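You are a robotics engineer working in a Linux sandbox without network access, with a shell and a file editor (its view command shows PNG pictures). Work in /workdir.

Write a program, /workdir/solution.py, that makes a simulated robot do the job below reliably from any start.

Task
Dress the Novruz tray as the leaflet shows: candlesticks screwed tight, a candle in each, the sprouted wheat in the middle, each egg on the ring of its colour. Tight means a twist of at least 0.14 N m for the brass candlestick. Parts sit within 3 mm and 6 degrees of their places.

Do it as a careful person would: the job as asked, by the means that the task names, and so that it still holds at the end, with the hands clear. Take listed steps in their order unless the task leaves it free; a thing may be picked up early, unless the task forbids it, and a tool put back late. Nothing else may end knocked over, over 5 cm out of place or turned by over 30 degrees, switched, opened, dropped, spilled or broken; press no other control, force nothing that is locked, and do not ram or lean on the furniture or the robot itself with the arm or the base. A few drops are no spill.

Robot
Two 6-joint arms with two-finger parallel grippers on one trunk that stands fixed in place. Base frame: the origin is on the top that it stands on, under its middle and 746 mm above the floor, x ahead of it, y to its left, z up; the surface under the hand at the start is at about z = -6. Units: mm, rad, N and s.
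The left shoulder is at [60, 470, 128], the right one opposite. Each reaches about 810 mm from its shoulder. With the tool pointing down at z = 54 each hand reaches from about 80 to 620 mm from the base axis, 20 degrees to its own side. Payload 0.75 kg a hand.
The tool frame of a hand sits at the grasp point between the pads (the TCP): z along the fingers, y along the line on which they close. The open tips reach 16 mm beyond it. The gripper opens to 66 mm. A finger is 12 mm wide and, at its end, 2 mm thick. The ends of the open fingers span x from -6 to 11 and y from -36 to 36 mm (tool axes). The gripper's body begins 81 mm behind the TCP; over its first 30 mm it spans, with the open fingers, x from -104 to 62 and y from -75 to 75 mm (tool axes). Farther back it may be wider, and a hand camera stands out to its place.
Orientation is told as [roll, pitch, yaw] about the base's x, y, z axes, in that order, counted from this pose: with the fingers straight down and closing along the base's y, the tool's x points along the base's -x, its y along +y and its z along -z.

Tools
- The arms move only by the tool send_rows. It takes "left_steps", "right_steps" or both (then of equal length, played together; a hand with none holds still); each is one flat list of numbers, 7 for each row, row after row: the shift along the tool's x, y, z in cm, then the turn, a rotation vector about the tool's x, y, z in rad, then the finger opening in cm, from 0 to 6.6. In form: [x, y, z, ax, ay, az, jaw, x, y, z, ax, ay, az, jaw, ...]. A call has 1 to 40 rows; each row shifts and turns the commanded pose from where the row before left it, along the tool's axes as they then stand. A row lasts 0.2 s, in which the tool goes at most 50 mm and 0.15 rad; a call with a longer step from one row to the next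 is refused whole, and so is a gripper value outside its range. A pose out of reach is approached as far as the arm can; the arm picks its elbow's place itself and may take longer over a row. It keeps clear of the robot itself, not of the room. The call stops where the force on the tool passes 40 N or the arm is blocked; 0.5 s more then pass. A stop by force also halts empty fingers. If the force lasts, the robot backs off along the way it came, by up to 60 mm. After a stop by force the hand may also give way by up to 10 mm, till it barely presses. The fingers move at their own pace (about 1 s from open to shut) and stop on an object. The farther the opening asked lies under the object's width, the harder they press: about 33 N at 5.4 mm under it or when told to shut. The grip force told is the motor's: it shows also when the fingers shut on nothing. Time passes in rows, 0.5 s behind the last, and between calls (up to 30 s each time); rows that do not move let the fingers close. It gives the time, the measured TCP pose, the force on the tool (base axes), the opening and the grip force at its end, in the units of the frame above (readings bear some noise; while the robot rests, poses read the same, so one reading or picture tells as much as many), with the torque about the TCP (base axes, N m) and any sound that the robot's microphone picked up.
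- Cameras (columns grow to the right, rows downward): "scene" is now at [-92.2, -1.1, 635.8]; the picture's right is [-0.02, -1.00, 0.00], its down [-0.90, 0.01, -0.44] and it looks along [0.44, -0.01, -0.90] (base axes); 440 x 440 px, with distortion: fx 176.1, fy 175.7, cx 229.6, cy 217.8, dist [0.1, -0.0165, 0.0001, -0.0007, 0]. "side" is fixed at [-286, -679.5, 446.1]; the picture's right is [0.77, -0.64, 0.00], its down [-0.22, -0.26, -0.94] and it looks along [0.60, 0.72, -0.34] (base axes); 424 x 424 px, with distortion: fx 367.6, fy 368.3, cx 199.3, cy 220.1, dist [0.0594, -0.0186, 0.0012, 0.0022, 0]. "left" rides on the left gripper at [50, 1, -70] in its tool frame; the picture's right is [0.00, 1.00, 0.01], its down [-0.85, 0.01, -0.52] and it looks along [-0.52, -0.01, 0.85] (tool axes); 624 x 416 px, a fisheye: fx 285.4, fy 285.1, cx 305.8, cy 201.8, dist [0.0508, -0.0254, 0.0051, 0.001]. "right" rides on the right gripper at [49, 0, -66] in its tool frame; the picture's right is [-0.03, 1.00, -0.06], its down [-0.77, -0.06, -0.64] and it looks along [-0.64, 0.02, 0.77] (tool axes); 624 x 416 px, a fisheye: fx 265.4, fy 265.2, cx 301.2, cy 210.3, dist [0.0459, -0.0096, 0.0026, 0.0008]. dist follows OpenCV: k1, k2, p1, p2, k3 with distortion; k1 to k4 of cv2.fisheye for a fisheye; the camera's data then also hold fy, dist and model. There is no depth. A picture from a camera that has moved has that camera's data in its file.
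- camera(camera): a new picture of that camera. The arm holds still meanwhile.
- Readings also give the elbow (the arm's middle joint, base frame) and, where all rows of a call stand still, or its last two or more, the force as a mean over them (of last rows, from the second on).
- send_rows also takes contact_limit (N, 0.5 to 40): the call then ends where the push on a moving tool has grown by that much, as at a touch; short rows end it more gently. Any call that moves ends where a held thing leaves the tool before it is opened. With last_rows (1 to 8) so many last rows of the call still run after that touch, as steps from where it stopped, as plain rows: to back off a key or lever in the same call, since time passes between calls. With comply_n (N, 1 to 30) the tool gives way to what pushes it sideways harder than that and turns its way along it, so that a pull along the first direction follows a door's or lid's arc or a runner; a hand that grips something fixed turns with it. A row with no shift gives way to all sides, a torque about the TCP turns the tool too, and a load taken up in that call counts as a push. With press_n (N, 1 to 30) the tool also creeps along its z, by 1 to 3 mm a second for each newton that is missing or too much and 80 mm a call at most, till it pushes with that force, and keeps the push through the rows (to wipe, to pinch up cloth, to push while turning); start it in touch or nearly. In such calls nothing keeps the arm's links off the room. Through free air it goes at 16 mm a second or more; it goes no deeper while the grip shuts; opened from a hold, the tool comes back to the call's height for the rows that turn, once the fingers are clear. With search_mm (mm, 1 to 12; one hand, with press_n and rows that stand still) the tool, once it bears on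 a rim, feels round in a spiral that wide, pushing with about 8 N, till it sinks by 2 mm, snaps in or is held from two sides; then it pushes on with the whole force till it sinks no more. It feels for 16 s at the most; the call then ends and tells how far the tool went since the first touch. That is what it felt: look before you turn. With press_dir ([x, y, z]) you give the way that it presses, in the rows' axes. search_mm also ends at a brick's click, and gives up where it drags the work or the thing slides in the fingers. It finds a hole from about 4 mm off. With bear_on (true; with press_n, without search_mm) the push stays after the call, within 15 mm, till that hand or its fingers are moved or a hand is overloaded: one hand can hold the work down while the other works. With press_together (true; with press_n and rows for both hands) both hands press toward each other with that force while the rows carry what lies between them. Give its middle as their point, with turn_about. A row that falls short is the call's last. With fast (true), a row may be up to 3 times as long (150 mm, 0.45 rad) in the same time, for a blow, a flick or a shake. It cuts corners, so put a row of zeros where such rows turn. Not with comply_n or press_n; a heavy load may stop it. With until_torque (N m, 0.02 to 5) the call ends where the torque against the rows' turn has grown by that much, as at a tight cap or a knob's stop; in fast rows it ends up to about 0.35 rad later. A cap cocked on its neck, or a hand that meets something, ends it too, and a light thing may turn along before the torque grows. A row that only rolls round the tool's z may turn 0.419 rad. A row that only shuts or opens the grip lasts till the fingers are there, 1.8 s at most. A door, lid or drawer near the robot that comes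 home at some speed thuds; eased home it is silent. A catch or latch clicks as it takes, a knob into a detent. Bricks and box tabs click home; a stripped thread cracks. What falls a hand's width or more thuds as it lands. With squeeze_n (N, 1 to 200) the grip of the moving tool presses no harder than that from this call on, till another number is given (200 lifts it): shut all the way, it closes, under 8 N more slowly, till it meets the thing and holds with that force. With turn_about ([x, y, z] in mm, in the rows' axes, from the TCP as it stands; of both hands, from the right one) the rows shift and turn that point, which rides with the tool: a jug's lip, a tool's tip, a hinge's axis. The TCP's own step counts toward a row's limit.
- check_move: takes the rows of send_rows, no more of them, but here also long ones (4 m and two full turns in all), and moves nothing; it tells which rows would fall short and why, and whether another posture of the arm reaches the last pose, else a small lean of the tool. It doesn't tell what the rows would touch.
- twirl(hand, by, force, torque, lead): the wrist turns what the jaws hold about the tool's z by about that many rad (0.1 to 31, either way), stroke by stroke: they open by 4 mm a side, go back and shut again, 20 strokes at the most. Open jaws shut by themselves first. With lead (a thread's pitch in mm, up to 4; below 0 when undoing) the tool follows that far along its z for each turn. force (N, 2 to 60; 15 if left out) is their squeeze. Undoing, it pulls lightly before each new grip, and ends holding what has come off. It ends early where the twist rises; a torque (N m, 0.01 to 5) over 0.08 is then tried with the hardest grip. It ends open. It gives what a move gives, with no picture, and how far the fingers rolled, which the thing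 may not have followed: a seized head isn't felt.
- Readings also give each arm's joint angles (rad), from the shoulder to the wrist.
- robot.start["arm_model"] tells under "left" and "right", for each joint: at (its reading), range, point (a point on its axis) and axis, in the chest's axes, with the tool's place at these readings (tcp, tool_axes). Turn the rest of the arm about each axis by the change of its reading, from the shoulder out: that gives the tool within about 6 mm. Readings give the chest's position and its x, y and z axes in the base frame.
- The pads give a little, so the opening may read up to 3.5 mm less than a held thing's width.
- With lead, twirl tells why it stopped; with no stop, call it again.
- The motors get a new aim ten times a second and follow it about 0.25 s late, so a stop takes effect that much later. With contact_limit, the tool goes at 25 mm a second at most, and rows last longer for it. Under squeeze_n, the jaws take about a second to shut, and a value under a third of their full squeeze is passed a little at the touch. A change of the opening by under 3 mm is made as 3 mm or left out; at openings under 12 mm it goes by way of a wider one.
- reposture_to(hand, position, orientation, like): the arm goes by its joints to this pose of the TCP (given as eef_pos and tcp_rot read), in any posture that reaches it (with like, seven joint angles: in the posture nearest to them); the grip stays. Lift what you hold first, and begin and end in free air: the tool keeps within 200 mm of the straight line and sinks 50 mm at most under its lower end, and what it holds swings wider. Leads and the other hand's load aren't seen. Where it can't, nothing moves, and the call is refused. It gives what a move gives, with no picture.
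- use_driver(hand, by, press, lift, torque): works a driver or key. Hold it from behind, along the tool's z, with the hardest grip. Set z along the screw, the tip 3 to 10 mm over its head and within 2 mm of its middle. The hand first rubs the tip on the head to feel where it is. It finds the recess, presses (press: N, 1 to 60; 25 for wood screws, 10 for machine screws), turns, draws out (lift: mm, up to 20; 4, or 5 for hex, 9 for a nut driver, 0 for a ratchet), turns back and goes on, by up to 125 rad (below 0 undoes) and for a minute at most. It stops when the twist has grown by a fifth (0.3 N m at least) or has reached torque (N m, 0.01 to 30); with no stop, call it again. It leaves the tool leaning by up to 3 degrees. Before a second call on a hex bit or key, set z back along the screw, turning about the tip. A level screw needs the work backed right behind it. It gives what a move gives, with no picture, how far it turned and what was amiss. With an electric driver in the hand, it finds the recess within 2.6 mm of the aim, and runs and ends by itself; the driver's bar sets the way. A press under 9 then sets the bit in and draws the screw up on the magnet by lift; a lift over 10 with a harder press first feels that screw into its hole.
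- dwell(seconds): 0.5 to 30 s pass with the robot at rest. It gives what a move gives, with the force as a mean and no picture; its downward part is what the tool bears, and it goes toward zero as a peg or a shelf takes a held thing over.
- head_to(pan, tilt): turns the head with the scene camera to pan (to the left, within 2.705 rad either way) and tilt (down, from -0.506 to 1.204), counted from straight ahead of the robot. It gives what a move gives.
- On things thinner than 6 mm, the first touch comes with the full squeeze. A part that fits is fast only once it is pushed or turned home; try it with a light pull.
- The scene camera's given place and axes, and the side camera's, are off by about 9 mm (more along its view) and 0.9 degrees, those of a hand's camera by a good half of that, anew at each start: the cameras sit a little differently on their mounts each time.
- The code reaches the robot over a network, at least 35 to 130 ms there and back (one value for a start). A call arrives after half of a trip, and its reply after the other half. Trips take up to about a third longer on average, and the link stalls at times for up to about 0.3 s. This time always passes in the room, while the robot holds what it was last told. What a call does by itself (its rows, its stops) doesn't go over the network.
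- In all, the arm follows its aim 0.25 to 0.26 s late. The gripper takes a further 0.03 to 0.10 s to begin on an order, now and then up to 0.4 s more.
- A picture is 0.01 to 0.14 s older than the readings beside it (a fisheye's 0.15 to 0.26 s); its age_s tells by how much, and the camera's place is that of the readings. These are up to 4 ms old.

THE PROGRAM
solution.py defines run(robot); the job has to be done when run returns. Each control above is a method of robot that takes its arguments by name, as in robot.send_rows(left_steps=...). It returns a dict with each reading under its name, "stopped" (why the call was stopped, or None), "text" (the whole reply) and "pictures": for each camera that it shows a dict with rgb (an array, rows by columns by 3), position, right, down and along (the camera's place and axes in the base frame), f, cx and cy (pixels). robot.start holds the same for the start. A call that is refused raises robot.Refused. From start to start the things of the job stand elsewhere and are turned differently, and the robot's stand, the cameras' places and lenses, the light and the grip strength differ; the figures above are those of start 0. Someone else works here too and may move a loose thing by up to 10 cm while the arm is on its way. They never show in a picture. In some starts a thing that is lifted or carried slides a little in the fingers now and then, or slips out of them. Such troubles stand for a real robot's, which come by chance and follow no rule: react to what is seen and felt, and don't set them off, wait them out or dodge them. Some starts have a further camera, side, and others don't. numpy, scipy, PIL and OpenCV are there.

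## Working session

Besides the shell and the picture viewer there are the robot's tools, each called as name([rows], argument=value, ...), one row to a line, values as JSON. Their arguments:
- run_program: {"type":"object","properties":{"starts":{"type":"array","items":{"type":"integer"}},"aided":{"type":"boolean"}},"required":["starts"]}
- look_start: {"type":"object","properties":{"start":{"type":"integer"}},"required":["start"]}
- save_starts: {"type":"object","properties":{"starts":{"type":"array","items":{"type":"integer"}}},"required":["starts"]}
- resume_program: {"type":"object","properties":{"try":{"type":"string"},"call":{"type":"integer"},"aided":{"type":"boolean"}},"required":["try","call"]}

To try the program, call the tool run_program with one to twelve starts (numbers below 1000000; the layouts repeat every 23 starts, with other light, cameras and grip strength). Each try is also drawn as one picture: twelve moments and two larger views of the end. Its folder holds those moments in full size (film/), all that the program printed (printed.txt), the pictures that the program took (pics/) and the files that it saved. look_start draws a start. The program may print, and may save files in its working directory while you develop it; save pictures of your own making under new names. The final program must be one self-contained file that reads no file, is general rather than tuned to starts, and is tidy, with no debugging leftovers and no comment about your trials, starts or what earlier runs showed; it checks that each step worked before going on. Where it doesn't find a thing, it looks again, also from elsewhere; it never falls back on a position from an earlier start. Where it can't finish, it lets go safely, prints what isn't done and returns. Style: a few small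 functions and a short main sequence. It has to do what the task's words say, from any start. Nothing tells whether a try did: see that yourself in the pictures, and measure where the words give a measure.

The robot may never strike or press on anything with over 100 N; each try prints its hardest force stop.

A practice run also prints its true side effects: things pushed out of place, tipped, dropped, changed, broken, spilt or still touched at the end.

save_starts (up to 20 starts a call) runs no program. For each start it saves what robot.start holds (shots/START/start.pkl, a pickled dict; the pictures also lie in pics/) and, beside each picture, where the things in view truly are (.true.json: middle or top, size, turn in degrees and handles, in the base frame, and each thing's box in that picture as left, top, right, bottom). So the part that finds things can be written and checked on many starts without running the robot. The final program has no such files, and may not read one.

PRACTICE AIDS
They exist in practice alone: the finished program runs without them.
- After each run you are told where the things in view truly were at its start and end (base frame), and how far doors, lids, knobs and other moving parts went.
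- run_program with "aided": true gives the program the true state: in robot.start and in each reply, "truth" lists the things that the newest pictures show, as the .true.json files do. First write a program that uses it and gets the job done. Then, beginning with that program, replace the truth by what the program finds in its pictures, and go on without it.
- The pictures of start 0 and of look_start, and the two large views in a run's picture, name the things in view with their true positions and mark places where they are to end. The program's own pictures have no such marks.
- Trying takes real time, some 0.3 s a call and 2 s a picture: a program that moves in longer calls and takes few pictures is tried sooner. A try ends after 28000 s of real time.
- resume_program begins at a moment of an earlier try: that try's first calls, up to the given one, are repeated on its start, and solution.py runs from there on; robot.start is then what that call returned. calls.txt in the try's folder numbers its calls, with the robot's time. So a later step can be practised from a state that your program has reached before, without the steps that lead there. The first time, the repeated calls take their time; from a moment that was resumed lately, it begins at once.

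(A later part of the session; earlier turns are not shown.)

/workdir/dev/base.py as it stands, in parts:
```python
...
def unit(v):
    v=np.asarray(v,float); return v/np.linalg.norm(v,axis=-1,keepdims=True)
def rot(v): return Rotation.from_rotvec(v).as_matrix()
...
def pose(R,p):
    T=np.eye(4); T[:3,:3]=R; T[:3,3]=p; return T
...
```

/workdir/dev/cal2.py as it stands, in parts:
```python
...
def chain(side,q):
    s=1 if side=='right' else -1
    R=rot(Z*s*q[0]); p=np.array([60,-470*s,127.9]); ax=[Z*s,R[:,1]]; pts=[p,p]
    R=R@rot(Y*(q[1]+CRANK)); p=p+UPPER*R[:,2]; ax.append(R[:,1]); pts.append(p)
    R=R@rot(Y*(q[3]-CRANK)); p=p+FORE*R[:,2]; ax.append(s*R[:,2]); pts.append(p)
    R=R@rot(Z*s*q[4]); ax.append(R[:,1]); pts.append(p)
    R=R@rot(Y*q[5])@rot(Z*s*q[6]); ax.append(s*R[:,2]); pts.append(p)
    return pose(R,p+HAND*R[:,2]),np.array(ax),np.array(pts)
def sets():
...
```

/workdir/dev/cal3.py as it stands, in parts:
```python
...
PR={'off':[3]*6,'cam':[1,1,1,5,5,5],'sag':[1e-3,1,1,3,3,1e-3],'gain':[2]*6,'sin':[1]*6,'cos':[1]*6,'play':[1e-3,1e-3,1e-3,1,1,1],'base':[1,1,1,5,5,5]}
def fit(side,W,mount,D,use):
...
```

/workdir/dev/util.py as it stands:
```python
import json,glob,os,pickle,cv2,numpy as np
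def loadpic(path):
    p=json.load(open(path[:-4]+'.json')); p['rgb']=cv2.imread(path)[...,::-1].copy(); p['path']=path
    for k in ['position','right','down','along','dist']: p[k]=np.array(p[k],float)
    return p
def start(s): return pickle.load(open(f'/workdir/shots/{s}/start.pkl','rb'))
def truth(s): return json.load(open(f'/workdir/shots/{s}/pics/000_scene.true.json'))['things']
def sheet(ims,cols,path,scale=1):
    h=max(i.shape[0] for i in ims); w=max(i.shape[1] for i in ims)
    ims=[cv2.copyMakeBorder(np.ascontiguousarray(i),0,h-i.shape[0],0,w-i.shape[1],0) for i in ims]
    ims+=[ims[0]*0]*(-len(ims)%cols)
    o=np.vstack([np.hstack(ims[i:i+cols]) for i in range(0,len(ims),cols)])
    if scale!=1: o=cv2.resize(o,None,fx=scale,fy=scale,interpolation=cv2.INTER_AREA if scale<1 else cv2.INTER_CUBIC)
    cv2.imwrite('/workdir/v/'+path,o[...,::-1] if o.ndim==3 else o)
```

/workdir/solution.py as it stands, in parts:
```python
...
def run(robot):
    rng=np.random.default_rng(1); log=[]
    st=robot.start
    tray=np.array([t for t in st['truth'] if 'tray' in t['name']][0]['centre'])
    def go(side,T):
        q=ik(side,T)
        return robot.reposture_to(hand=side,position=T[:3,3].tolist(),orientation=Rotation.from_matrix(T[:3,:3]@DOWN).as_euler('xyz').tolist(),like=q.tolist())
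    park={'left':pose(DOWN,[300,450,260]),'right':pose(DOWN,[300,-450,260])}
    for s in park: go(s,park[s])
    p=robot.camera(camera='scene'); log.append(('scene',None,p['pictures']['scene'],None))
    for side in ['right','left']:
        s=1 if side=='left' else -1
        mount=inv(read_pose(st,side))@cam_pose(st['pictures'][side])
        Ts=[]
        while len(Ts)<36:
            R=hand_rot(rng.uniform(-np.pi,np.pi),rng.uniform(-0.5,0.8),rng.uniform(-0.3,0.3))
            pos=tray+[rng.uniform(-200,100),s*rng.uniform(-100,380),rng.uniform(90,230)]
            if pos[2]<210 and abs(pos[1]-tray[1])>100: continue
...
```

```bash
cd /workdir/dev; cat > cal4.py <<'E'
import cal3
from cal3 import *
PR['len']=[2,2,1e-3,2,2,2]; PR['dir']=[.3]*6; PR['twist']=[.3]*6; PR['sin2']=[.3]*6; PR['cos2']=[.3]*6
m0=cal3.model; DIR={}
def model(side,H,q,x):
    x=dict(x); x['off']=x['off']+x['dir']*DIR[id(q)]+x['sin2']*np.sin(2*q[J])+x['cos2']*np.cos(2*q[J])
    Ht,dc=m0(side,H,q,x); T,ax,pts=chain(side,q)
    l=x['len']; u=unit(pts[2]-pts[1]); f=unit(pts[3]-pts[2]); rad=np.cross(ax[1],Z)
    Ht[:3,3]+=l[0]*u+l[1]*f+l[3]*ax[1]+l[4]*rad+l[5]*ax[4]
    for t,a,p in zip(x['twist'],[rad,u,np.cross(u,ax[1]),np.cross(f,ax[1]),np.cross(f,ax[4]),np.cross(ax[4],ax[5])],pts[[0,2,2,2,3,3]]):
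        R=rot(a*np.radians(t)); Ht=pose(R,p-R@p)@Ht
    return Ht,dc
cal3.model=model
for s,side,W,mount,D in sets():
    print(s,side)
    for i,d in enumerate(D): DIR[id(d[1])]=np.tanh((d[1]-D[i-1][1])[J]/0.005)*(i>1)
    for ex in (['base'],['len'],['gain'],['sin','cos'],['sin2','cos2'],['dir'],['twist'],['sag','dir'],['sag','gain'],['sag','twist','len']):
        x,e=fit(side,W,mount,D,['off','cam']+ex); print('  ',ex,e.std(0)[3:],e.std(0)[:3].mean().round(2),round(x['sc'],4),*[x[k] for k in ex if len(ex)==1])
E
python3 cal4.py
```

```text
0 right
   ['base'] [0.19 0.16 0.17] 0.06 0.9592 [ 0.09  0.08  0.04 -2.38  1.11 -6.27]
   ['len'] [0.44 0.28 0.18] 0.08 0.9598 [-0.68  0.71  0.   -0.56 -1.11 -0.52]
   ['gain'] [0.43 0.23 0.2 ] 0.08 0.9638 [ 0.15  0.29  0.3  -0.19  0.08  0.  ]
   ['sin', 'cos'] [0.42 0.24 0.2 ] 0.08 0.9646
   ['sin2', 'cos2'] [0.41 0.24 0.21] 0.08 0.9638
   ['dir'] [0.43 0.26 0.21] 0.08 0.9599 [-0.01  0.01  0.02 -0.02  0.   -0.01]
   ['twist'] [0.37 0.3  0.25] 0.08 0.9603 [ 0.18  0.01  0.02 -0.01  0.01  0.01]
   ['sag', 'dir'] [0.34 0.24 0.21] 0.09 0.9596
   ['sag', 'gain'] [0.31 0.19 0.21] 0.09 0.967
   ['sag', 'twist', 'len'] [0.31 0.23 0.18] 0.09 0.9591
1 right
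   ['base'] [0.17 0.17 0.18] 0.07 0.961 [ 0.16 -0.9  -0.18 -1.27 -1.29 -6.24]
   ['len'] [0.48 0.67 0.54] 0.12 0.9586 [-1.67 -0.    0.    2.27 -1.32  2.33]
   ['gain'] [0.66 0.65 0.68] 0.13 0.9634 [ 0.33  0.3   0.12 -0.13 -0.08 -0.02]
   ['sin', 'cos'] [0.65 0.62 0.66] 0.13 0.9658
   ['sin2', 'cos2'] [0.64 0.63 0.66] 0.13 0.9643
   ['dir'] [0.66 0.68 0.6 ] 0.13 0.9585 [-0.01 -0.   -0.03 -0.04  0.03 -0.  ]
   ['twist'] [0.54 0.3  0.76] 0.1 0.959 [-0.57 -0.12 -0.17 -0.37  0.32  0.1 ]
   ['sag', 'dir'] [0.63 0.64 0.6 ] 0.14 0.9587
   ['sag', 'gain'] [0.65 0.64 0.65] 0.13 0.9668
   ['sag', 'twist', 'len'] [0.4  0.26 0.49] 0.1 0.9567
2 right
   ['base'] [0.13 0.17 0.18] 0.07 0.9583 [-0.16 -0.4   0.08 -4.09  2.9  -6.04]
   ['len'] [0.3  0.43 0.29] 0.1 0.9607 [-0.18  1.79  0.    0.64 -1.44  2.08]
   ['gain'] [0.28 0.51 0.44] 0.1 0.9679 [ 0.21  0.53  0.63 -0.05  0.33 -0.  ]
   ['sin', 'cos'] [0.26 0.49 0.41] 0.1 0.9691
   ['sin2', 'cos2'] [0.26 0.49 0.4 ] 0.09 0.9663
   ['dir'] [0.36 0.48 0.48] 0.1 0.96 [-0.01 -0.    0.04 -0.02  0.02  0.01]
   ['twist'] [0.29 0.28 0.6 ] 0.09 0.9582 [-0.31 -0.08 -0.05 -0.2   0.09 -0.09]
   ['sag', 'dir'] [0.37 0.44 0.48] 0.1 0.9598
   ['sag', 'gain'] [0.28 0.44 0.44] 0.1 0.9688
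   ['sag', 'twist', 'len'] [0.2  0.27 0.32] 0.1 0.9588
2 left
   ['base'] [0.13 0.18 0.24] 0.07 0.9579 [-0.26  0.25  0.05  5.11  1.01 -6.56]
   ['len'] [0.4  0.33 0.32] 0.11 0.9611 [-0.24  1.26  0.    0.87 -0.86  1.69]
   ['gain'] [0.48 0.28 0.42] 0.1 0.9622 [-0.    0.12  0.32 -0.1   0.18 -0.01]
   ['sin', 'cos'] [0.44 0.33 0.41] 0.1 0.9618
   ['sin2', 'cos2'] [0.43 0.33 0.41] 0.1 0.9608
   ['dir'] [0.5  0.34 0.43] 0.1 0.9602 [-0.02 -0.    0.02 -0.03  0.01  0.02]
   ['twist'] [0.34 0.28 0.52] 0.1 0.9612 [-0.29 -0.18 -0.09  0.02 -0.04  0.1 ]
   ['sag', 'dir'] [0.42 0.33 0.4 ] 0.11 0.9593
   ['sag', 'gain'] [0.38 0.28 0.44] 0.1 0.9625
   ['sag', 'twist', 'len'] [0.3  0.23 0.32] 0.11 0.961
3 right
   ['base'] [0.18 0.16 0.16] 0.06 0.9621 [ 0.22 -0.42 -0.06  0.22 -3.75 -6.06]
   ['len'] [0.4  0.33 0.25] 0.1 0.9568 [-2.51 -0.67 -0.   -0.09 -1.72  1.4 ]
   ['gain'] [0.44 0.35 0.36] 0.11 0.9672 [ 0.58  0.5   0.2  -0.08 -0.04 -0.  ]
   ['sin', 'cos'] [0.42 0.31 0.37] 0.11 0.9669
   ['sin2', 'cos2'] [0.42 0.29 0.38] 0.11 0.9665
   ['dir'] [0.46 0.34 0.36] 0.1 0.9602 [ 0.01 -0.02 -0.04 -0.   -0.03  0.  ]
   ['twist'] [0.36 0.39 0.36] 0.09 0.9602 [-0.12 -0.15 -0.1  -0.19  0.09 -0.06]
   ['sag', 'dir'] [0.48 0.3  0.37] 0.11 0.9609
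   ['sag', 'gain'] [0.38 0.28 0.36] 0.12 0.9692
   ['sag', 'twist', 'len'] [0.27 0.31 0.27] 0.1 0.9542
```

```bash
cd /workdir
mkdir -p src; cat > src/10_geometry.py <<'E'
import itertools

import cv2
import numpy as np
from scipy import ndimage
from scipy.optimize import least_squares
from scipy.spatial import cKDTree
from scipy.spatial.transform import Rotation

# ---------------------------------------------------------------- geometry

X, Y, Z = np.eye(3)
DOWN = np.diag([-1.0, 1.0, -1.0])


class Setback(Exception):
    """A step did not work out; the caller looks again and retries."""


def norm(v):
    return np.linalg.norm(v, axis=-1)


def unit(v):
    return v / (norm(v)[..., None] + 1e-12)


def angle(a, b):
    return np.arctan2(norm(np.cross(a, b)), np.sum(a * b, -1))


def level(heading):
    return np.stack([np.cos(heading), np.sin(heading), 0 * heading], -1)


def around(count):
    return np.arange(count) * 2 * np.pi / count


def rot(vector):
    return Rotation.from_rotvec(vector).as_matrix()


def rotvec(R):
    return Rotation.from_matrix(R).as_rotvec()


def swing(a, b):
    """The smallest rotation that takes direction a to direction b."""
    return rot(unit(np.cross(a, b) + 1e-9 * X) * angle(a, b)[..., None])


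def pose(R, p):
    p = np.asarray(p, float)
    T = np.zeros(np.broadcast_shapes(R.shape[:-2], p.shape[:-1]) + (4, 4))
    T[..., :3, :3], T[..., :3, 3], T[..., 3, 3] = R, p, 1
    return T


def shift(v):
    return pose(np.eye(3), v)


def nudge(x):
    """The pose of a rotation vector in degrees and a shift."""
    return pose(rot(np.radians(x[:3])), x[3:6])


def apply(T, points):
    return points @ np.swapaxes(T[..., :3, :3], -1, -2) + (T[..., None, :3, 3] if T.ndim > 2 else T[:3, 3])


def grid(*axes):
    return np.stack(np.meshgrid(*axes, indexing="ij"), -1).reshape(-1, len(axes)).astype(float)


inv = np.linalg.inv

E
cat > src/20_shapes.py <<'E'

# ---------------------------------------------------------------- shapes


def trace(profile, step):
    """Evenly spaced points and outward normals along a (radius, height) profile."""
    run = np.r_[0, np.cumsum(norm(np.diff(profile, axis=0)))]
    at = np.arange(step / 2, run[-1], step)
    tangent = unit(np.diff(profile, axis=0))[np.searchsorted(run, at) - 1]
    return np.c_[np.interp(at, run, profile[:, 0]), np.interp(at, run, profile[:, 1])], tangent[:, ::-1] * [1, -1]


def revolve(points, count):
    return (points[:, None, :1] * level(around(count)) + points[:, None, 1:] * Z).reshape(-1, 3)


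class Shape:
    """A body of revolution at nominal size: its profile and the circles that show as edges on it."""

    def __init__(self, profile, rims=(), at=(0, 0, 0), limbs=True):
        self.profile, self.at = np.array(profile, float), np.array(at, float)
        self.radius, self.top = self.profile.max(0)
        self.foot = self.profile[:, 1].min()
        points, normals = trace(self.profile, 1.2)
        side = (abs(normals[:, 1]) < 0.999) & limbs
        self.skin, self.normals = revolve(points[side], 96), revolve(normals[side], 96)
        self.cloud = np.vstack([revolve(p[None], int(p[0] * 1.5) + 3) for p in trace(self.profile, 4)[0]]) + at
        counts = [int(12 + 1.2 * r) for r, _ in rims]
        self.rims = np.vstack([np.zeros((0, 3))] + [revolve(np.array([r]), n) for r, n in zip(rims, counts)])
        self.section = np.zeros((int((self.top - self.foot + 3) * 5), int((self.radius + 2) * 5)), np.uint8)
        cv2.fillPoly(self.section, [np.int32(np.round((self.profile - [0, self.foot - 1]) * 5))], 1)
        self.section = cv2.erode(self.section, np.ones((5, 5))) > 0

    def hides(self, points, eye, depth):
        """Whether the body lies within depth in front of each point, as seen from eye."""
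        ray = (points - self.at)[:, None] + unit(eye - points)[:, None] * np.arange(0.8, depth, 0.9)[:, None]
        row = np.clip((ray[..., 2] - self.foot + 1) * 5 + 0.5, 0, len(self.section) - 1)
        column = np.minimum(np.hypot(ray[..., 0], ray[..., 1]) * 5 + 0.5, self.section.shape[1] - 1)
        return self.section[row.astype(int), column.astype(int)].any(1)

    def edges(self, eye):
        """Points and tangents of the edges that show from eye."""
        sight = unit(eye - self.at - self.skin)
        limb = abs(np.sum(sight * self.normals, 1)) < 0.033
        points = np.vstack([self.skin[limb], self.rims]) + self.at
        tangents = np.vstack([np.cross(sight[limb], self.normals[limb]), unit(np.cross(Z, self.rims))])
        shown = ~self.hides(points, eye, min(4 * (self.top - self.foot), 50))
        return points[shown], tangents[shown]


TRAY_FLOOR, TRAY_RADIUS, STUD_SEAT, STUD_TOP, RING_TOP = 8.8, 135.0, 10.4, 17.4, 20.0
RINGS = {"green": (50, 75, 0), "blue": (-50, 75, 0), "red": (-50, -75, 0), "yellow": (50, -75, 0)}
STUDS = [(95.5, 0, 0), (-95.5, 0, 0)]
RING = [(16.7, 8.6), (21.8, 8.6), (21.8, RING_TOP), (16.7, RING_TOP), (16.7, 8.6)]
STUD = [(0, STUD_SEAT), (2.8, STUD_SEAT), (2.8, STUD_TOP), (0, STUD_TOP)]
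COLLAR = [(26.3, 8.8), (29.9, 8.8), (29.9, 17.7), (26.3, 17.7), (26.3, 8.8)]
TRAY_OUTLINE = ([Shape(RING, [(28.9, 8.6)], at, False) for at in RINGS.values()]
                + [Shape(STUD, [(14.8, STUD_SEAT)], at, False) for at in STUDS])
TRAY = ([Shape(RING, [(28.9, 8.6), (16.7, 9.0)] + RING[1:4], at, False) for at in RINGS.values()]
        + [Shape(STUD, [(14.8, STUD_SEAT), STUD[2]], at, False) for at in STUDS]
        + [Shape(COLLAR, COLLAR[2:4], limbs=False)])
E
cat > src/30_views.py <<'E'


# ---------------------------------------------------------------- pictures

HUES = {"red": (356, 13), "yellow": (49, 12), "green": (135, 40), "blue": (226, 22)}
FINGER = np.array([(-6, 0, 16), (8, 0, 16), (-6, 3, 16), (8, 3, 16), (-20, 0, -70), (20, 0, -70),
                   (-20, 42, -70), (20, 42, -70)], float)


def sample(image, uv):
    uv = np.float32(uv)
    return cv2.remap(image, uv[..., 0], uv[..., 1], cv2.INTER_LINEAR)


class View:
    """A picture with its lens and the pose of its camera."""

    def __init__(self, picture):
        self.lens, self.rgb = picture, np.float32(picture["rgb"]) / 255
        axes = np.array([picture[name] for name in ("right", "down", "along")]).T
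        self.pose = pose(Rotation.from_matrix(axes).as_matrix(), picture["position"])
        self.lab = cv2.GaussianBlur(cv2.cvtColor(self.rgb, cv2.COLOR_RGB2Lab), (0, 0), 0.6)
        self.hsv = cv2.cvtColor(cv2.GaussianBlur(self.rgb, (0, 0), 0.6), cv2.COLOR_RGB2HSV)
        dark = (self.hsv[..., 2] < 0.33) & (self.hsv[..., 1] * self.hsv[..., 2] < 0.085)
        blind = np.pad(ndimage.binary_opening(dark, np.ones((5, 5)))[1:-1, 1:-1], 1, constant_values=True)
        self.clear = cv2.distanceTransform(np.uint8(~blind), cv2.DIST_L2, 3)

    def project(self, points, camera=None):
        x, y, z = np.moveaxis(apply(inv(self.pose if camera is None else camera), points), -1, 0)
        k = self.lens["dist"]
        if self.lens["model"] == "fisheye":
            r = np.hypot(x, y) + 1e-9
            t = np.arctan2(r, z)
            gain = t * np.polyval([*k[3::-1], 1], np.minimum(t * t, 2)) / r
            u, v = x * gain, y * gain
        else:
            x, y = x / np.maximum(z, 1), y / np.maximum(z, 1)
            r = np.minimum(x * x + y * y, 4)
            gain = np.polyval([k[4], k[1], k[0], 1], r)
            u = x * gain + 2 * k[2] * x * y + k[3] * (r + 2 * x * x)
            v = y * gain + 2 * k[3] * x * y + k[2] * (r + 2 * y * y)
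        return np.stack([self.lens["f"] * u + self.lens["cx"], self.lens["fy"] * v + self.lens["cy"]], -1)

    def colour(self, name):
        """How much each pixel has the named colour, from 0 to 1."""
        hue, width = HUES[name]
        h, s, v = cv2.split(self.hsv)
        off = ((h - hue + 180) % 360 - 180) / width
        return np.exp(-off ** 4) * np.clip((s - 0.15) / 0.25, 0, 1) * np.clip((v - 0.1) / 0.08, 0, 1)

    def from_above(self, image, xs, ys, z):
        """The image as a map of the level plane at height z."""
        return sample(image, self.project(grid(xs, ys, [z])).reshape(len(xs), len(ys), 2))

    def match(self, parts, T, reach, light):
        """Pair the edge points of a model at T with the picture's edges up to reach pixels away."""
        eye = apply(inv(T), self.pose[:3, 3])
        points, tangents = map(np.vstack, zip(*[part.edges(eye) for part in parts]))
        uv = self.project(apply(T, points))
        along = unit(self.project(apply(T, points + 0.1 * tangents)) - uv)
        across = along[:, ::-1] * [1, -1]
        steps = np.arange(-reach - 1.5, reach + 1.6, 0.5)
        line = uv[:, None] + steps[:, None] * across[:, None]
        colours = sum(sample(self.lab, line + side * along[:, None]) for side in (-1.2, 0, 1.2)) / 3
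        slope = norm((colours[:, 2:] - colours[:, :-2]) * [light, 1, 1])
        before, here, after, steps = slope[:, :-2], slope[:, 1:-1], slope[:, 2:], steps[2:-2]
        merit = (here >= before) * (here > after) * (here > 1.6) * np.sqrt(here) * np.exp(-0.75 * (steps / reach) ** 2)
        offsets = steps + 0.25 * (before - after) / np.minimum(before - 2 * here + after, -1e-6)
        offset = np.take_along_axis(offsets, merit.argmax(1)[:, None], 1)
        shown = sample(self.clear, uv[None])[0] > reach + 1.5
        keep = shown & (merit.max(1) > 0)
        return Match(self, points[keep], (uv + offset * across)[keep], across[keep], shown.sum(), len(shown))


class Match:
    """Model points with the picture edges they belong to."""

    def __init__(self, view, points, targets, across, shown, total):
        self.view, self.points, self.targets, self.across = view, points, targets, across
        self.shown, self.total = shown, total

    def misses(self, T, camera=None):
        return np.sum((self.view.project(apply(T, self.points), camera) - self.targets) * self.across, 1)


def solve(misses, x, spread, noise, rounds=3):
    """Robust Gauss-Newton steps on pixel misses, with x expected within spread of zero."""
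    for _ in range(rounds):
        miss = misses(x)
        slope = np.array([misses(x + step) - miss for step in np.diag(spread) * 1e-3]).T * 1e3
        step = np.zeros(len(x))
        for _ in range(3):
            weighted = slope.T * (0.1 / (noise ** 2 + (miss + slope @ step) ** 2))
            step = -np.linalg.solve(weighted @ slope + np.eye(len(x)), weighted @ miss + x / spread)
        x = x + step * spread
    return x


def fit(parts, T, views, reaches, spread, light=0.7):
    """Move a model from T onto the edges in the views; gives its pose and the share of its edges found."""
    x, spread = np.zeros(6), np.array(spread, float)
    for reach in reaches:
        matches = [view.match(parts, T @ nudge(x), reach, light) for view in views]

        def misses(x):
            return np.concatenate([match.misses(T @ nudge(x)) for match in matches])

        x = solve(misses, x, spread, reach / 5, 1)
    expected = max(sum(match.shown for match in matches), 0.25 * matches[0].total)
    return T @ nudge(x), np.sum(abs(misses(x)) < 0.8) / expected


def spot_tray(view, table, middle, extent):
    """A rough pose of the tray, scale included, from the pattern of its coloured rings."""
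    xs, ys = (np.arange(m - extent, m + extent, 3.0) for m in middle[:2])
    r = norm(grid(*[np.arange(-42, 43, 3)] * 2)).reshape(29, 29)
    ring, beside = (r > 16) & (r < 28), (r < 11) | ((r > 33) & (r < 42))
    kernel = ring / ring.sum() - beside / beside.sum()
    maps = [cv2.filter2D(view.from_above(view.colour(name), xs, ys, table + 14), -1, kernel) for name in RINGS]
    best = (-1, None)
    for scale, heading in itertools.product(np.arange(0.85, 1.16, 0.05), around(120)):
        R = scale * rot(heading * Z)
        score = sum(np.roll(m, -np.int32(np.round((R @ at)[:2] / 3)), (0, 1)) for m, at in zip(maps, RINGS.values()))
        i, j = np.unravel_index(score.argmax(), score.shape)
        if score[i, j] > best[0]:
            best = (score[i, j], pose(R, [xs[i], ys[j], table]))
    return best[1]


def fit_tray(view, T, spread=(5, 5, 5, 20, 20, 20)):
    T, _ = fit(TRAY_OUTLINE, T, [view], (8, 6, 4, 3), spread, 0.35)
    return fit(TRAY, T, [view], (3, 2, 1.5), spread)
E
cat > src/40_arm.py <<'E'


# ---------------------------------------------------------------- arms

UPPER_ARM, FOREARM, HAND = 305.94, 300.0, 199.7
JOINT_LOW = np.array([-2.9, -0.9, 0.0, -2.0, 0.3, -2.9])
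JOINT_HIGH = np.array([2.9, 1.36, 2.75, 2.0, 2.1, 2.9])
ERROR_SPREAD = np.array([1.5, 1, 1.2, 3, 2, 1.5, 0.5, 0.5, 0.01, 3, 3, 0.3, 0.3, 0.3, 0.3, 4, 4, 4])


def forward(shoulder, q):
    """Tool poses for joint angles (waist, upper arm, elbow, forearm roll, wrist pitch, wrist roll)."""
    upper = Rotation.from_euler("ZY", q[..., :2])
    fore = upper * Rotation.from_rotvec(q[..., 2:3] * Y)
    tool = fore * Rotation.from_euler("ZYZ", q[..., 3:])
    return pose(tool.as_matrix(), shoulder + UPPER_ARM * upper.apply(Z) + FOREARM * fore.apply(Z) + HAND * tool.apply(Z))


def inverse(shoulder, T):
    """Joint angles for tool poses; the elbow's is negative where a pose is out of reach."""
    x, y, z = np.moveaxis(T[..., :3, 3] - HAND * T[..., :3, 2] - shoulder, -1, 0)
    cosine = (x * x + y * y + z * z - UPPER_ARM ** 2 - FOREARM ** 2) / (2 * UPPER_ARM * FOREARM)
    elbow = np.arccos(np.clip(cosine, -1, 1))
    waist = np.arctan2(y, x)
    upper = np.arctan2(np.hypot(x, y), z) - np.arctan2(FOREARM * np.sin(elbow), UPPER_ARM + FOREARM * np.cos(elbow))
    M = Rotation.from_euler("ZY", np.stack([waist, upper + elbow], -1)).inv().as_matrix() @ T[..., :3, :3]
    return np.stack([waist, upper, np.where(cosine < 0.97, elbow, -1), np.arctan2(M[..., 1, 2], M[..., 0, 2]),
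                     np.arccos(np.clip(M[..., 2, 2], -1, 1)), np.arctan2(M[..., 2, 1], -M[..., 2, 0])], -1)


def in_range(q):
    return np.all((q > JOINT_LOW) & (q < JOINT_HIGH), -1) & (q[..., 2] > 0.36)


class Arm:
    """One arm. Joint angles q are as the motors read them; poses are true ones, by way of the calibration."""

    def __init__(self, robot, side):
        self.robot, self.side, self.sign = robot, side, 1 if side == "left" else -1
        self.shoulder = np.add(robot.start["chest position"], robot.start["arm_model"][side]["point"][1])
        self.errors = np.zeros(len(ERROR_SPREAD))
        self.read(robot.start)
        self.aim, self.jaw = self.q, 66.0
        self.mount = inv(forward(self.shoulder, self.q)) @ View(robot.start["pictures"][side]).pose

    def read(self, reply):
        R = Rotation.from_euler("xyz", reply[self.side + "_tcp_rot"]).as_matrix() @ DOWN
        self.q = inverse(self.shoulder, pose(R, reply[self.side + "_eef_pos"]))
        self.gap = reply[self.side + "_finger_gap"]
        return reply

    def base(self):
        foot = self.shoulder * [1, 1, 0]
        return shift(foot) @ nudge(self.errors[6:12]) @ shift(-foot)

    def tool(self, q=None):
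        return self.base() @ forward(self.shoulder, (self.q if q is None else q) + self.errors[:6])

    def joints(self, T):
        return inverse(self.shoulder, inv(self.base()) @ T) - self.errors[:6]

    def camera(self):
        return self.mount @ nudge(self.errors[12:])

    def look(self):
        view = View(self.robot.camera(camera=self.side)["pictures"][self.side])
        view.arm, view.q = self, inverse(self.shoulder, view.pose @ inv(self.mount))
        self.q = view.q
        view.pose = self.tool() @ self.camera()
        return view

    def aimed(self, eye, target, heading, lean):
        """Tool poses that put the camera at eye and show target lean rad off the fingers' direction."""
        R = rot(np.multiply.outer(heading, Z)) @ DOWN
        R = swing(R @ [-np.sin(lean), 0, np.cos(lean)], unit(target - eye)) @ R
        return pose(R, eye - R @ self.camera()[:3, 3])

    def rows(self, path, pace, rest):
        """Rows for send_rows that lead the commanded pose through a path of joint angles."""
        fine = np.vstack([np.linspace(a, b, 40) for a, b in zip([self.aim, *path], path)])
        T = forward(self.shoulder, fine)
        steps = inv(T[:-1]) @ T[1:]
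        run = np.r_[0, np.cumsum(np.maximum(norm(steps[:, :3, 3]) / pace, norm(rotvec(steps[:, :3, :3])) / 0.14))]
        at = np.r_[np.linspace(0, run[-1], int(run[-1]) + 2), [run[-1]] * rest]
        T = forward(self.shoulder, np.array([np.interp(at, run, joint) for joint in fine.T]).T)
        steps = inv(T[:-1]) @ T[1:]
        self.aim = path[-1]
        return np.c_[steps[:, :3, 3] / 10, rotvec(steps[:, :3, :3]), np.full(len(steps), self.jaw / 10)]

    def follow(self, path, pace=45, rest=1, **options):
        rows = self.rows(path, pace, rest)
        for first in range(0, len(rows), 40):
            steps = {self.side + "_steps": rows[first:first + 40].ravel().tolist()}
            reply = self.read(self.robot.send_rows(**steps, **options))
            if reply["stopped"]:
                self.aim = self.q
                break
        return reply
E
cat > dev/build.sh <<'E'
#!/bin/bash
# usage: build.sh [experiment.py]  -> dev build with recorder; build.sh final -> clean
cd /workdir; cat src/*.py > dev/sol.py
if [ "$1" = final ]; then cp dev/sol.py solution.py; else cat dev/sol.py ${1:+dev/$1} dev/rec.py > solution.py; fi
python3 -m py_compile solution.py
E
chmod +x dev/build.sh
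cat > dev/rec.py <<'E'


import pickle, time as _time, traceback
class Recorder:
    def __init__(s,robot):
        s.r=robot; s.start=robot.start; s.Refused=robot.Refused; s.f=open('log.pkl','wb'); s.n=0; s.truth=robot.start.get('truth'); s.t=0
        s.dump('start',{},robot.start)
    def dump(s,name,kw,rep):
        if isinstance(rep,dict):
            rep=dict(rep); rep['pictures']={k:dict(p,rgb=cv2.imencode('.png',p['rgb'])[1].tobytes()) for k,p in rep['pictures'].items()}
        pickle.dump((name,kw,rep),s.f); s.f.flush()
    def __getattr__(s,name):
        def call(**kw):
            s.n+=1
            try: rep=getattr(s.r,name)(**kw)
            except s.Refused as e: s.dump(name,kw,str(e)); raise
            s.truth=rep.get('truth',s.truth); s.t=rep.get('time',s.t); s.dump(name,kw,rep); return rep
        return call
_run=run
def dbg(*a):
    with open('dbg.txt','a') as f, np.printoptions(precision=2,suppress=True,linewidth=200): print(f'[{REC.n} {REC.t:.0f}s]',*[round(float(x),2) if isinstance(x,(float,np.floating)) else x for x in a],file=f)
def run(robot):
    global REC
    REC=Recorder(robot); t=_time.process_time()
    _run(REC)
    dbg('cpu',_time.process_time()-t)
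E
dev/build.sh; cd dev; cat > design.py <<'E'
from sol import *
from util import *
np.set_printoptions(precision=2,suppress=True,linewidth=170)
class R: start=start(0)
rng=np.random.default_rng(0)
arm=Arm(R,'right'); left=Arm(R,'left'); view=View(R.start['pictures']['right'])
def vp(arm,tray,c):
    out=unit((tray-arm.shoulder)*[1,1,0]); d=norm((tray-arm.shoulder)[:2])
    eye=arm.shoulder*[1,1,0]+out*c[0]*min(d,540)+np.cross(Z,out)*arm.sign*c[1]+Z*c[2]
    return arm.aimed(eye,tray,np.arctan2(out[1],out[0])+arm.sign*c[3],0.3)
trays=[np.array([x,y,0.]) for x,y in [(220,-50),(220,50),(350,-60),(330,90),(280,110)]]
C=[]
while len(C)<500:
    c=np.round([rng.uniform(0.4,1.1),round(rng.uniform(-100,200),-1),round(rng.uniform(190,330),-1),round(rng.uniform(-2.7,2.7),1)],2); ok=True
    for a in (arm,left):
        for t in trays:
            T=vp(a,t,c); q=a.joints(T); P=apply(T,np.r_[grid([-104,62],[-75,75],[-81,-111]),[[0,0,16],[0,0,-240]]])
            low=150 if norm(P[:,:2]-t[:2]).max()<150 else 175
            if not in_range(q) or q[2]<0.42 or q[4]<.45 or P[:-2,2].min()<175 or P[-2,2]<(100 if norm(P[-2,:2]-t[:2])<110 else 170) or P[:,0].max()>490 or norm(P[:,:2]).min()<90: ok=False;break
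        if not ok: break
    if ok: C.append(c)
tray=np.array([290,15,0.]); W=shift(tray)
spread=np.r_[ERROR_SPREAD,5,20,20,8,5]
def Wof(x): return W@nudge([0,0,*x[18:22]])@np.diag([1+x[22]/100]*3+[1])
def info(T):
    arm.errors=np.zeros(18); q=arm.joints(T); cam=T@arm.camera()
    P,Tn=map(np.vstack,zip(*[p.edges(apply(inv(W),cam[:3,3])) for p in TRAY]))
    uv=view.project(apply(W,P),cam); n=unit(view.project(apply(W,P+.1*Tn),cam)-uv)[:,::-1]*[1,-1]
    k=sample(view.clear,uv[None])[0]>3
    def f(x):
        arm.errors=x[:18]; return np.sum(view.project(apply(Wof(x),P[k]),arm.tool(q+x[23:])@arm.camera())*n[k],1)
    sp=np.r_[spread,[2e-4]*6]*np.r_[[np.pi/180]*6,np.ones(23)]
    Jm=np.array([f(s*1e-3)-f(s*0) for s in np.diag(sp)]).T*1e3/1.0
    H=Jm.T@Jm; arm.errors=np.zeros(18)
    return (H[:23,:23]-H[:23,23:]@inv(H[23:,23:]+np.eye(6))@H[23:,:23])*(k.mean()>0.6)
Hs=[info(vp(arm,tray,c)) for c in C]
G=[]
for p,w in [((290,-80,50),1),((330,50,50),1),((350,-300,20),.3),((200,-400,20),.3)]:
    for h in (-1,1,2.5):
        arm.errors=np.zeros(18); q=arm.joints(pose(rot(Z*h)@DOWN,p))
        def g(x):
            arm.errors=x[:18]; T=inv(Wof(x))@arm.tool(q); return np.r_[T[:3,3]*[w,w,1],unit(T[:3,2])*50,arm.camera()[:3,3]]
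        G.append(np.array([g(s*1e-3)-g(s*0) for s in np.diag(spread*np.r_[[np.pi/180]*6,np.ones(17)])]).T*1e3)
G=np.vstack(G); arm.errors=np.zeros(18)
def cost(S): return np.trace(G@inv(np.eye(23)+sum(Hs[i] for i in S))@G.T)/len(G)
for n in (6,8,10):
    S=[]
    for k in range(n): S.append(min(range(len(C)),key=lambda i:cost(S+[i])))
    for it in range(2):
        for k in range(n): S[k]=min((i for i in range(len(C)) if i not in S[:k]+S[k+1:]),key=lambda i:cost(S[:k]+[i]+S[k+1:]))
    cov=inv(np.eye(23)+sum(Hs[i] for i in S))
    print(n,cost(S)**.5,np.sqrt(np.diag(G@cov@G.T)).reshape(4,3,9).mean(1),np.sqrt(np.diag(cov))*spread,sep='\n'); print(sorted([C[i].tolist() for i in S],key=lambda c:c[3]))
E
time python3 design.py
```

```text
6
0.2698931874046511
[[0.18 0.24 0.31 0.06 0.04 0.   0.22 0.31 0.55]
 [0.18 0.18 0.36 0.06 0.04 0.   0.22 0.31 0.55]
 [0.18 0.16 0.37 0.06 0.05 0.   0.22 0.31 0.55]
 [0.23 0.21 0.4  0.06 0.05 0.   0.22 0.31 0.55]]
[ 1.2   0.09  0.07  0.02  0.05  0.31  0.08  0.08  0.01  2.98  2.97  0.3   0.05  0.19  0.23  0.31  0.34  0.48  1.2  10.34  5.56  0.56  0.15]
[[0.93, 60.0, 190.0, -0.5], [0.79, 80.0, 310.0, -0.2], [0.45, -30.0, 320.0, 0.2], [0.89, -70.0, 200.0, 0.8], [0.44, 130.0, 230.0, 1.0], [0.79, 110.0, 300.0, 2.5]]
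8
0.2330503688904406
[[0.13 0.18 0.27 0.04 0.03 0.   0.16 0.28 0.49]
 [0.13 0.14 0.31 0.04 0.03 0.   0.16 0.28 0.49]
 [0.14 0.14 0.31 0.05 0.03 0.   0.16 0.28 0.49]
 [0.18 0.18 0.32 0.05 0.04 0.   0.16 0.28 0.49]]
[ 1.2   0.08  0.05  0.02  0.03  0.3   0.06  0.06  0.01  2.98  2.97  0.3   0.03  0.19  0.23  0.28  0.3   0.42  1.2  10.34  5.56  0.51  0.13]
[[0.45, 130.0, 250.0, -1.9], [0.97, 100.0, 200.0, -1.8], [0.52, 20.0, 240.0, -1.4], [0.93, 60.0, 190.0, -0.5], [0.67, 120.0, 330.0, -0.2], [0.84, -60.0, 320.0, 0.8], [0.89, -70.0, 200.0, 0.8], [0.44, 130.0, 230.0, 1.0]]
10
0.21149950571331796
[[0.14 0.16 0.24 0.04 0.03 0.   0.14 0.28 0.43]
 [0.13 0.13 0.27 0.04 0.03 0.   0.14 0.28 0.43]
 [0.14 0.12 0.28 0.04 0.03 0.   0.14 0.28 0.43]
 [0.18 0.16 0.31 0.04 0.03 0.   0.14 0.28 0.43]]
[ 1.2   0.08  0.04  0.02  0.03  0.3   0.06  0.06  0.01  2.98  2.97  0.3   0.03  0.19  0.23  0.28  0.26  0.37  1.2  10.34  5.56  0.49  0.12]
[[1.0, 110.0, 210.0, -2.1], [0.45, 130.0, 250.0, -1.9], [0.93, 60.0, 190.0, -0.5], [0.82, 10.0, 190.0, -0.3], [0.67, 120.0, 330.0, -0.2], [0.45, -30.0, 320.0, 0.2], [0.84, -60.0, 320.0, 0.8], [0.89, -70.0, 200.0, 0.8], [0.44, 130.0, 230.0, 1.0], [0.79, 110.0, 300.0, 2.5]]
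real	0m9.171s
user	0m9.223s
sys	0m0.064s
```

```bash
cd /workdir; python3 - <<'E'
s=open('src/40_arm.py').read()
s=s.replace("ERROR_SPREAD = np.array([1.5, 1, 1.2, 3, 2, 1.5, 0.5, 0.5, 0.01, 3, 3, 0.3, 0.3, 0.3, 0.3, 4, 4, 4])",
"# How far the joint zeros, the arm's stand and the camera's mount may be off.\nERROR_SPREAD = np.r_[np.radians([1.5, 1, 1.2, 3, 2, 1.5]), [0.5, 0.5, 0.01, 3, 3, 0.3], [0.3, 0.3, 0.3, 4, 4, 4]]")
open('src/40_arm.py','w').write(s)
E
cat > src/50_calib.py <<'E'


# ---------------------------------------------------------------- calibration

# Camera places: share of the way from shoulder to tray, offset forward, height, turn of the hand.
TRAY_VIEWS = [(0.84, -60, 320, 0.8), (0.89, -70, 200, 0.8), (0.44, 130, 260, 1.0), (0.67, 120, 330, -0.2),
              (0.93, 60, 190, -0.5), (0.97, 100, 200, -1.8), (0.45, 130, 270, -1.9), (0.45, -30, 320, -0.6)]


def calibrate(arms, sightings, tray):
    """Find the errors of both arms, and the tray's pose and size, from edge matches of the tray."""
    count = len(ERROR_SPREAD)

    def adopt(x):
        arms[0].errors, arms[1].errors = x[:count], x[count:2 * count]
        for match in sightings:
            match.view.pose = match.view.arm.tool(match.view.q) @ match.view.arm.camera()
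        return tray @ nudge([0, 0, *x[-5:-1]]) @ np.diag([1 + x[-1]] * 3 + [1])

    def misses(x):
        T = adopt(x)
        return np.concatenate([match.misses(T) for match in sightings])

    x, spread = np.zeros(2 * count + 5), np.r_[ERROR_SPREAD, ERROR_SPREAD, 5, 20, 20, 8, 0.1]
    for noise in (8, 2, 0.5):
        x = solve(misses, x, spread, noise, 2)
    return adopt(x), np.array([np.median(abs(match.misses(adopt(x)))) for match in sightings])


def sight_tray(arm, tray):
    """Picture the tray from all round."""
    middle, sightings = tray[:3, 3], []
    way = (middle - arm.shoulder) * [1, 1, 0]
    for share, ahead, height, turn in TRAY_VIEWS:
        eye = (arm.shoulder * [1, 1, 0] + unit(way) * share * min(norm(way), 540)
               + np.cross(Z, unit(way)) * arm.sign * ahead + height * Z)
        q = arm.joints(arm.aimed(eye, middle, np.arctan2(way[1], way[0]) + arm.sign * turn, 0.3))
        if in_range(q):
            arm.follow([q], rest=2)
            view = arm.look()
            seen, support = fit_tray(view, spot_tray(view, middle[2], middle, 200))
            dbg('sight', support, (arm.aim-arm.q)*1000)
            if support > 0.5:
                sightings.append(view.match(TRAY, seen, 1.5, 0.7))
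    return sightings
E
cat > dev/exp2.py <<'E'
def run(robot):
    arms=[Arm(robot,s) for s in ('left','right')]
    tray=spot_tray(View(robot.start['pictures']['scene']),-5,[290,20],280)
    dbg(tray)
    home=lambda a:a.joints(pose(DOWN,[300,a.sign*480,240]))
    for a in arms: a.follow([home(a)])
    S=[]
    for a in arms: S+=sight_tray(a,tray); a.follow([home(a)])
    tray,res=calibrate(arms,S,tray)
    dbg(tray[:3,3],norm(tray[:3,0])*270,np.degrees(np.arctan2(tray[1,0],tray[0,0])),res,robot.start['truth'][0]); dbg(arms[0].errors); dbg(arms[1].errors)
    out=dict(tray=tray,errors=[a.errors for a in arms],views=[])
    def shot(a,tag,**k):
        v=a.look(); out['views'].append(dict(tag=tag,pic=v.lens,pose=v.pose,tool=a.tool(),side=a.side,gap=a.gap,aim=a.aim,q=a.q,truth=robot.truth,**k))
    for m in S: out['views'].append(dict(tag='tray',pic=m.view.lens,pose=m.view.pose,tool=m.view.arm.tool(m.view.q),side=m.view.arm.side,gap=66,truth=robot.start['truth']))
    p=robot.camera(camera='scene')['pictures']['scene']; out['views'].append(dict(tag='scene',pic=p,pose=View(p).pose,truth=robot.truth))
    things=robot.truth
    for a in arms:
        for x,y in [(370,200),(400,400),(200,380),(170,200)]:
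            eye=np.array([x,a.sign*y,330.]); hs=np.array([0,-.3,.3,-.6,.6,-1,1,-1.5,1.5,2,-2]); q=a.joints(a.aimed(eye,eye*[1,1,0]+[40,0,0],hs,0.25))
            if in_range(q).any(): a.follow([q[in_range(q)][0]],rest=2); shot(a,'survey')
        for t in things:
            n=t['name']
            if not (('dyed' in n) if a.sign>0 else ('stick' in n or 'pot' in n)): continue
            c=np.array(t['centre'])
            for k in range(2):
                eye=c+[(-60,40)[k],a.sign*(-70,0)[k],170 if a.sign>0 else 225]; hs=around(24); q=a.joints(a.aimed(eye,c,hs,0.35)); q=q[in_range(q)]
                if len(q): a.follow([q[abs(q-a.q).max(1).argmin()]],rest=2); shot(a,n)
        a.follow([home(a)])
    L,Rr=arms
    if abs(tray[0,3]-317)<12:
        T=pose(rot(Z*0.9)@DOWN,[200,-200,190]); Rr.follow([Rr.joints(T)],rest=2)
        c=apply(T,np.array([0,0,-70.]))
        Tl=pose(rot(Z*-1.3)@rot(Y*-1.25)@DOWN,[190,-20,230]); dbg(L.joints(Tl)); L.follow([L.joints(Tl)],rest=2)
        for h in (0,0.785,1.57,2.356,3.14):
            Rr.follow([Rr.joints(pose(rot(Z*h)@DOWN,[200,-200,190]))],rest=2); shot(L,'hand',other=Rr.tool(),ogap=Rr.gap)
        for j in (45,25,0):
            Rr.jaw=j; Rr.follow([Rr.aim],rest=3); shot(Rr,'jaw'); shot(L,'hand',other=Rr.tool(),ogap=Rr.gap)
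    pickle.dump(out,open('out.pkl','wb'))
E
dev/build.sh exp2.py
```

```text
(no output)
```

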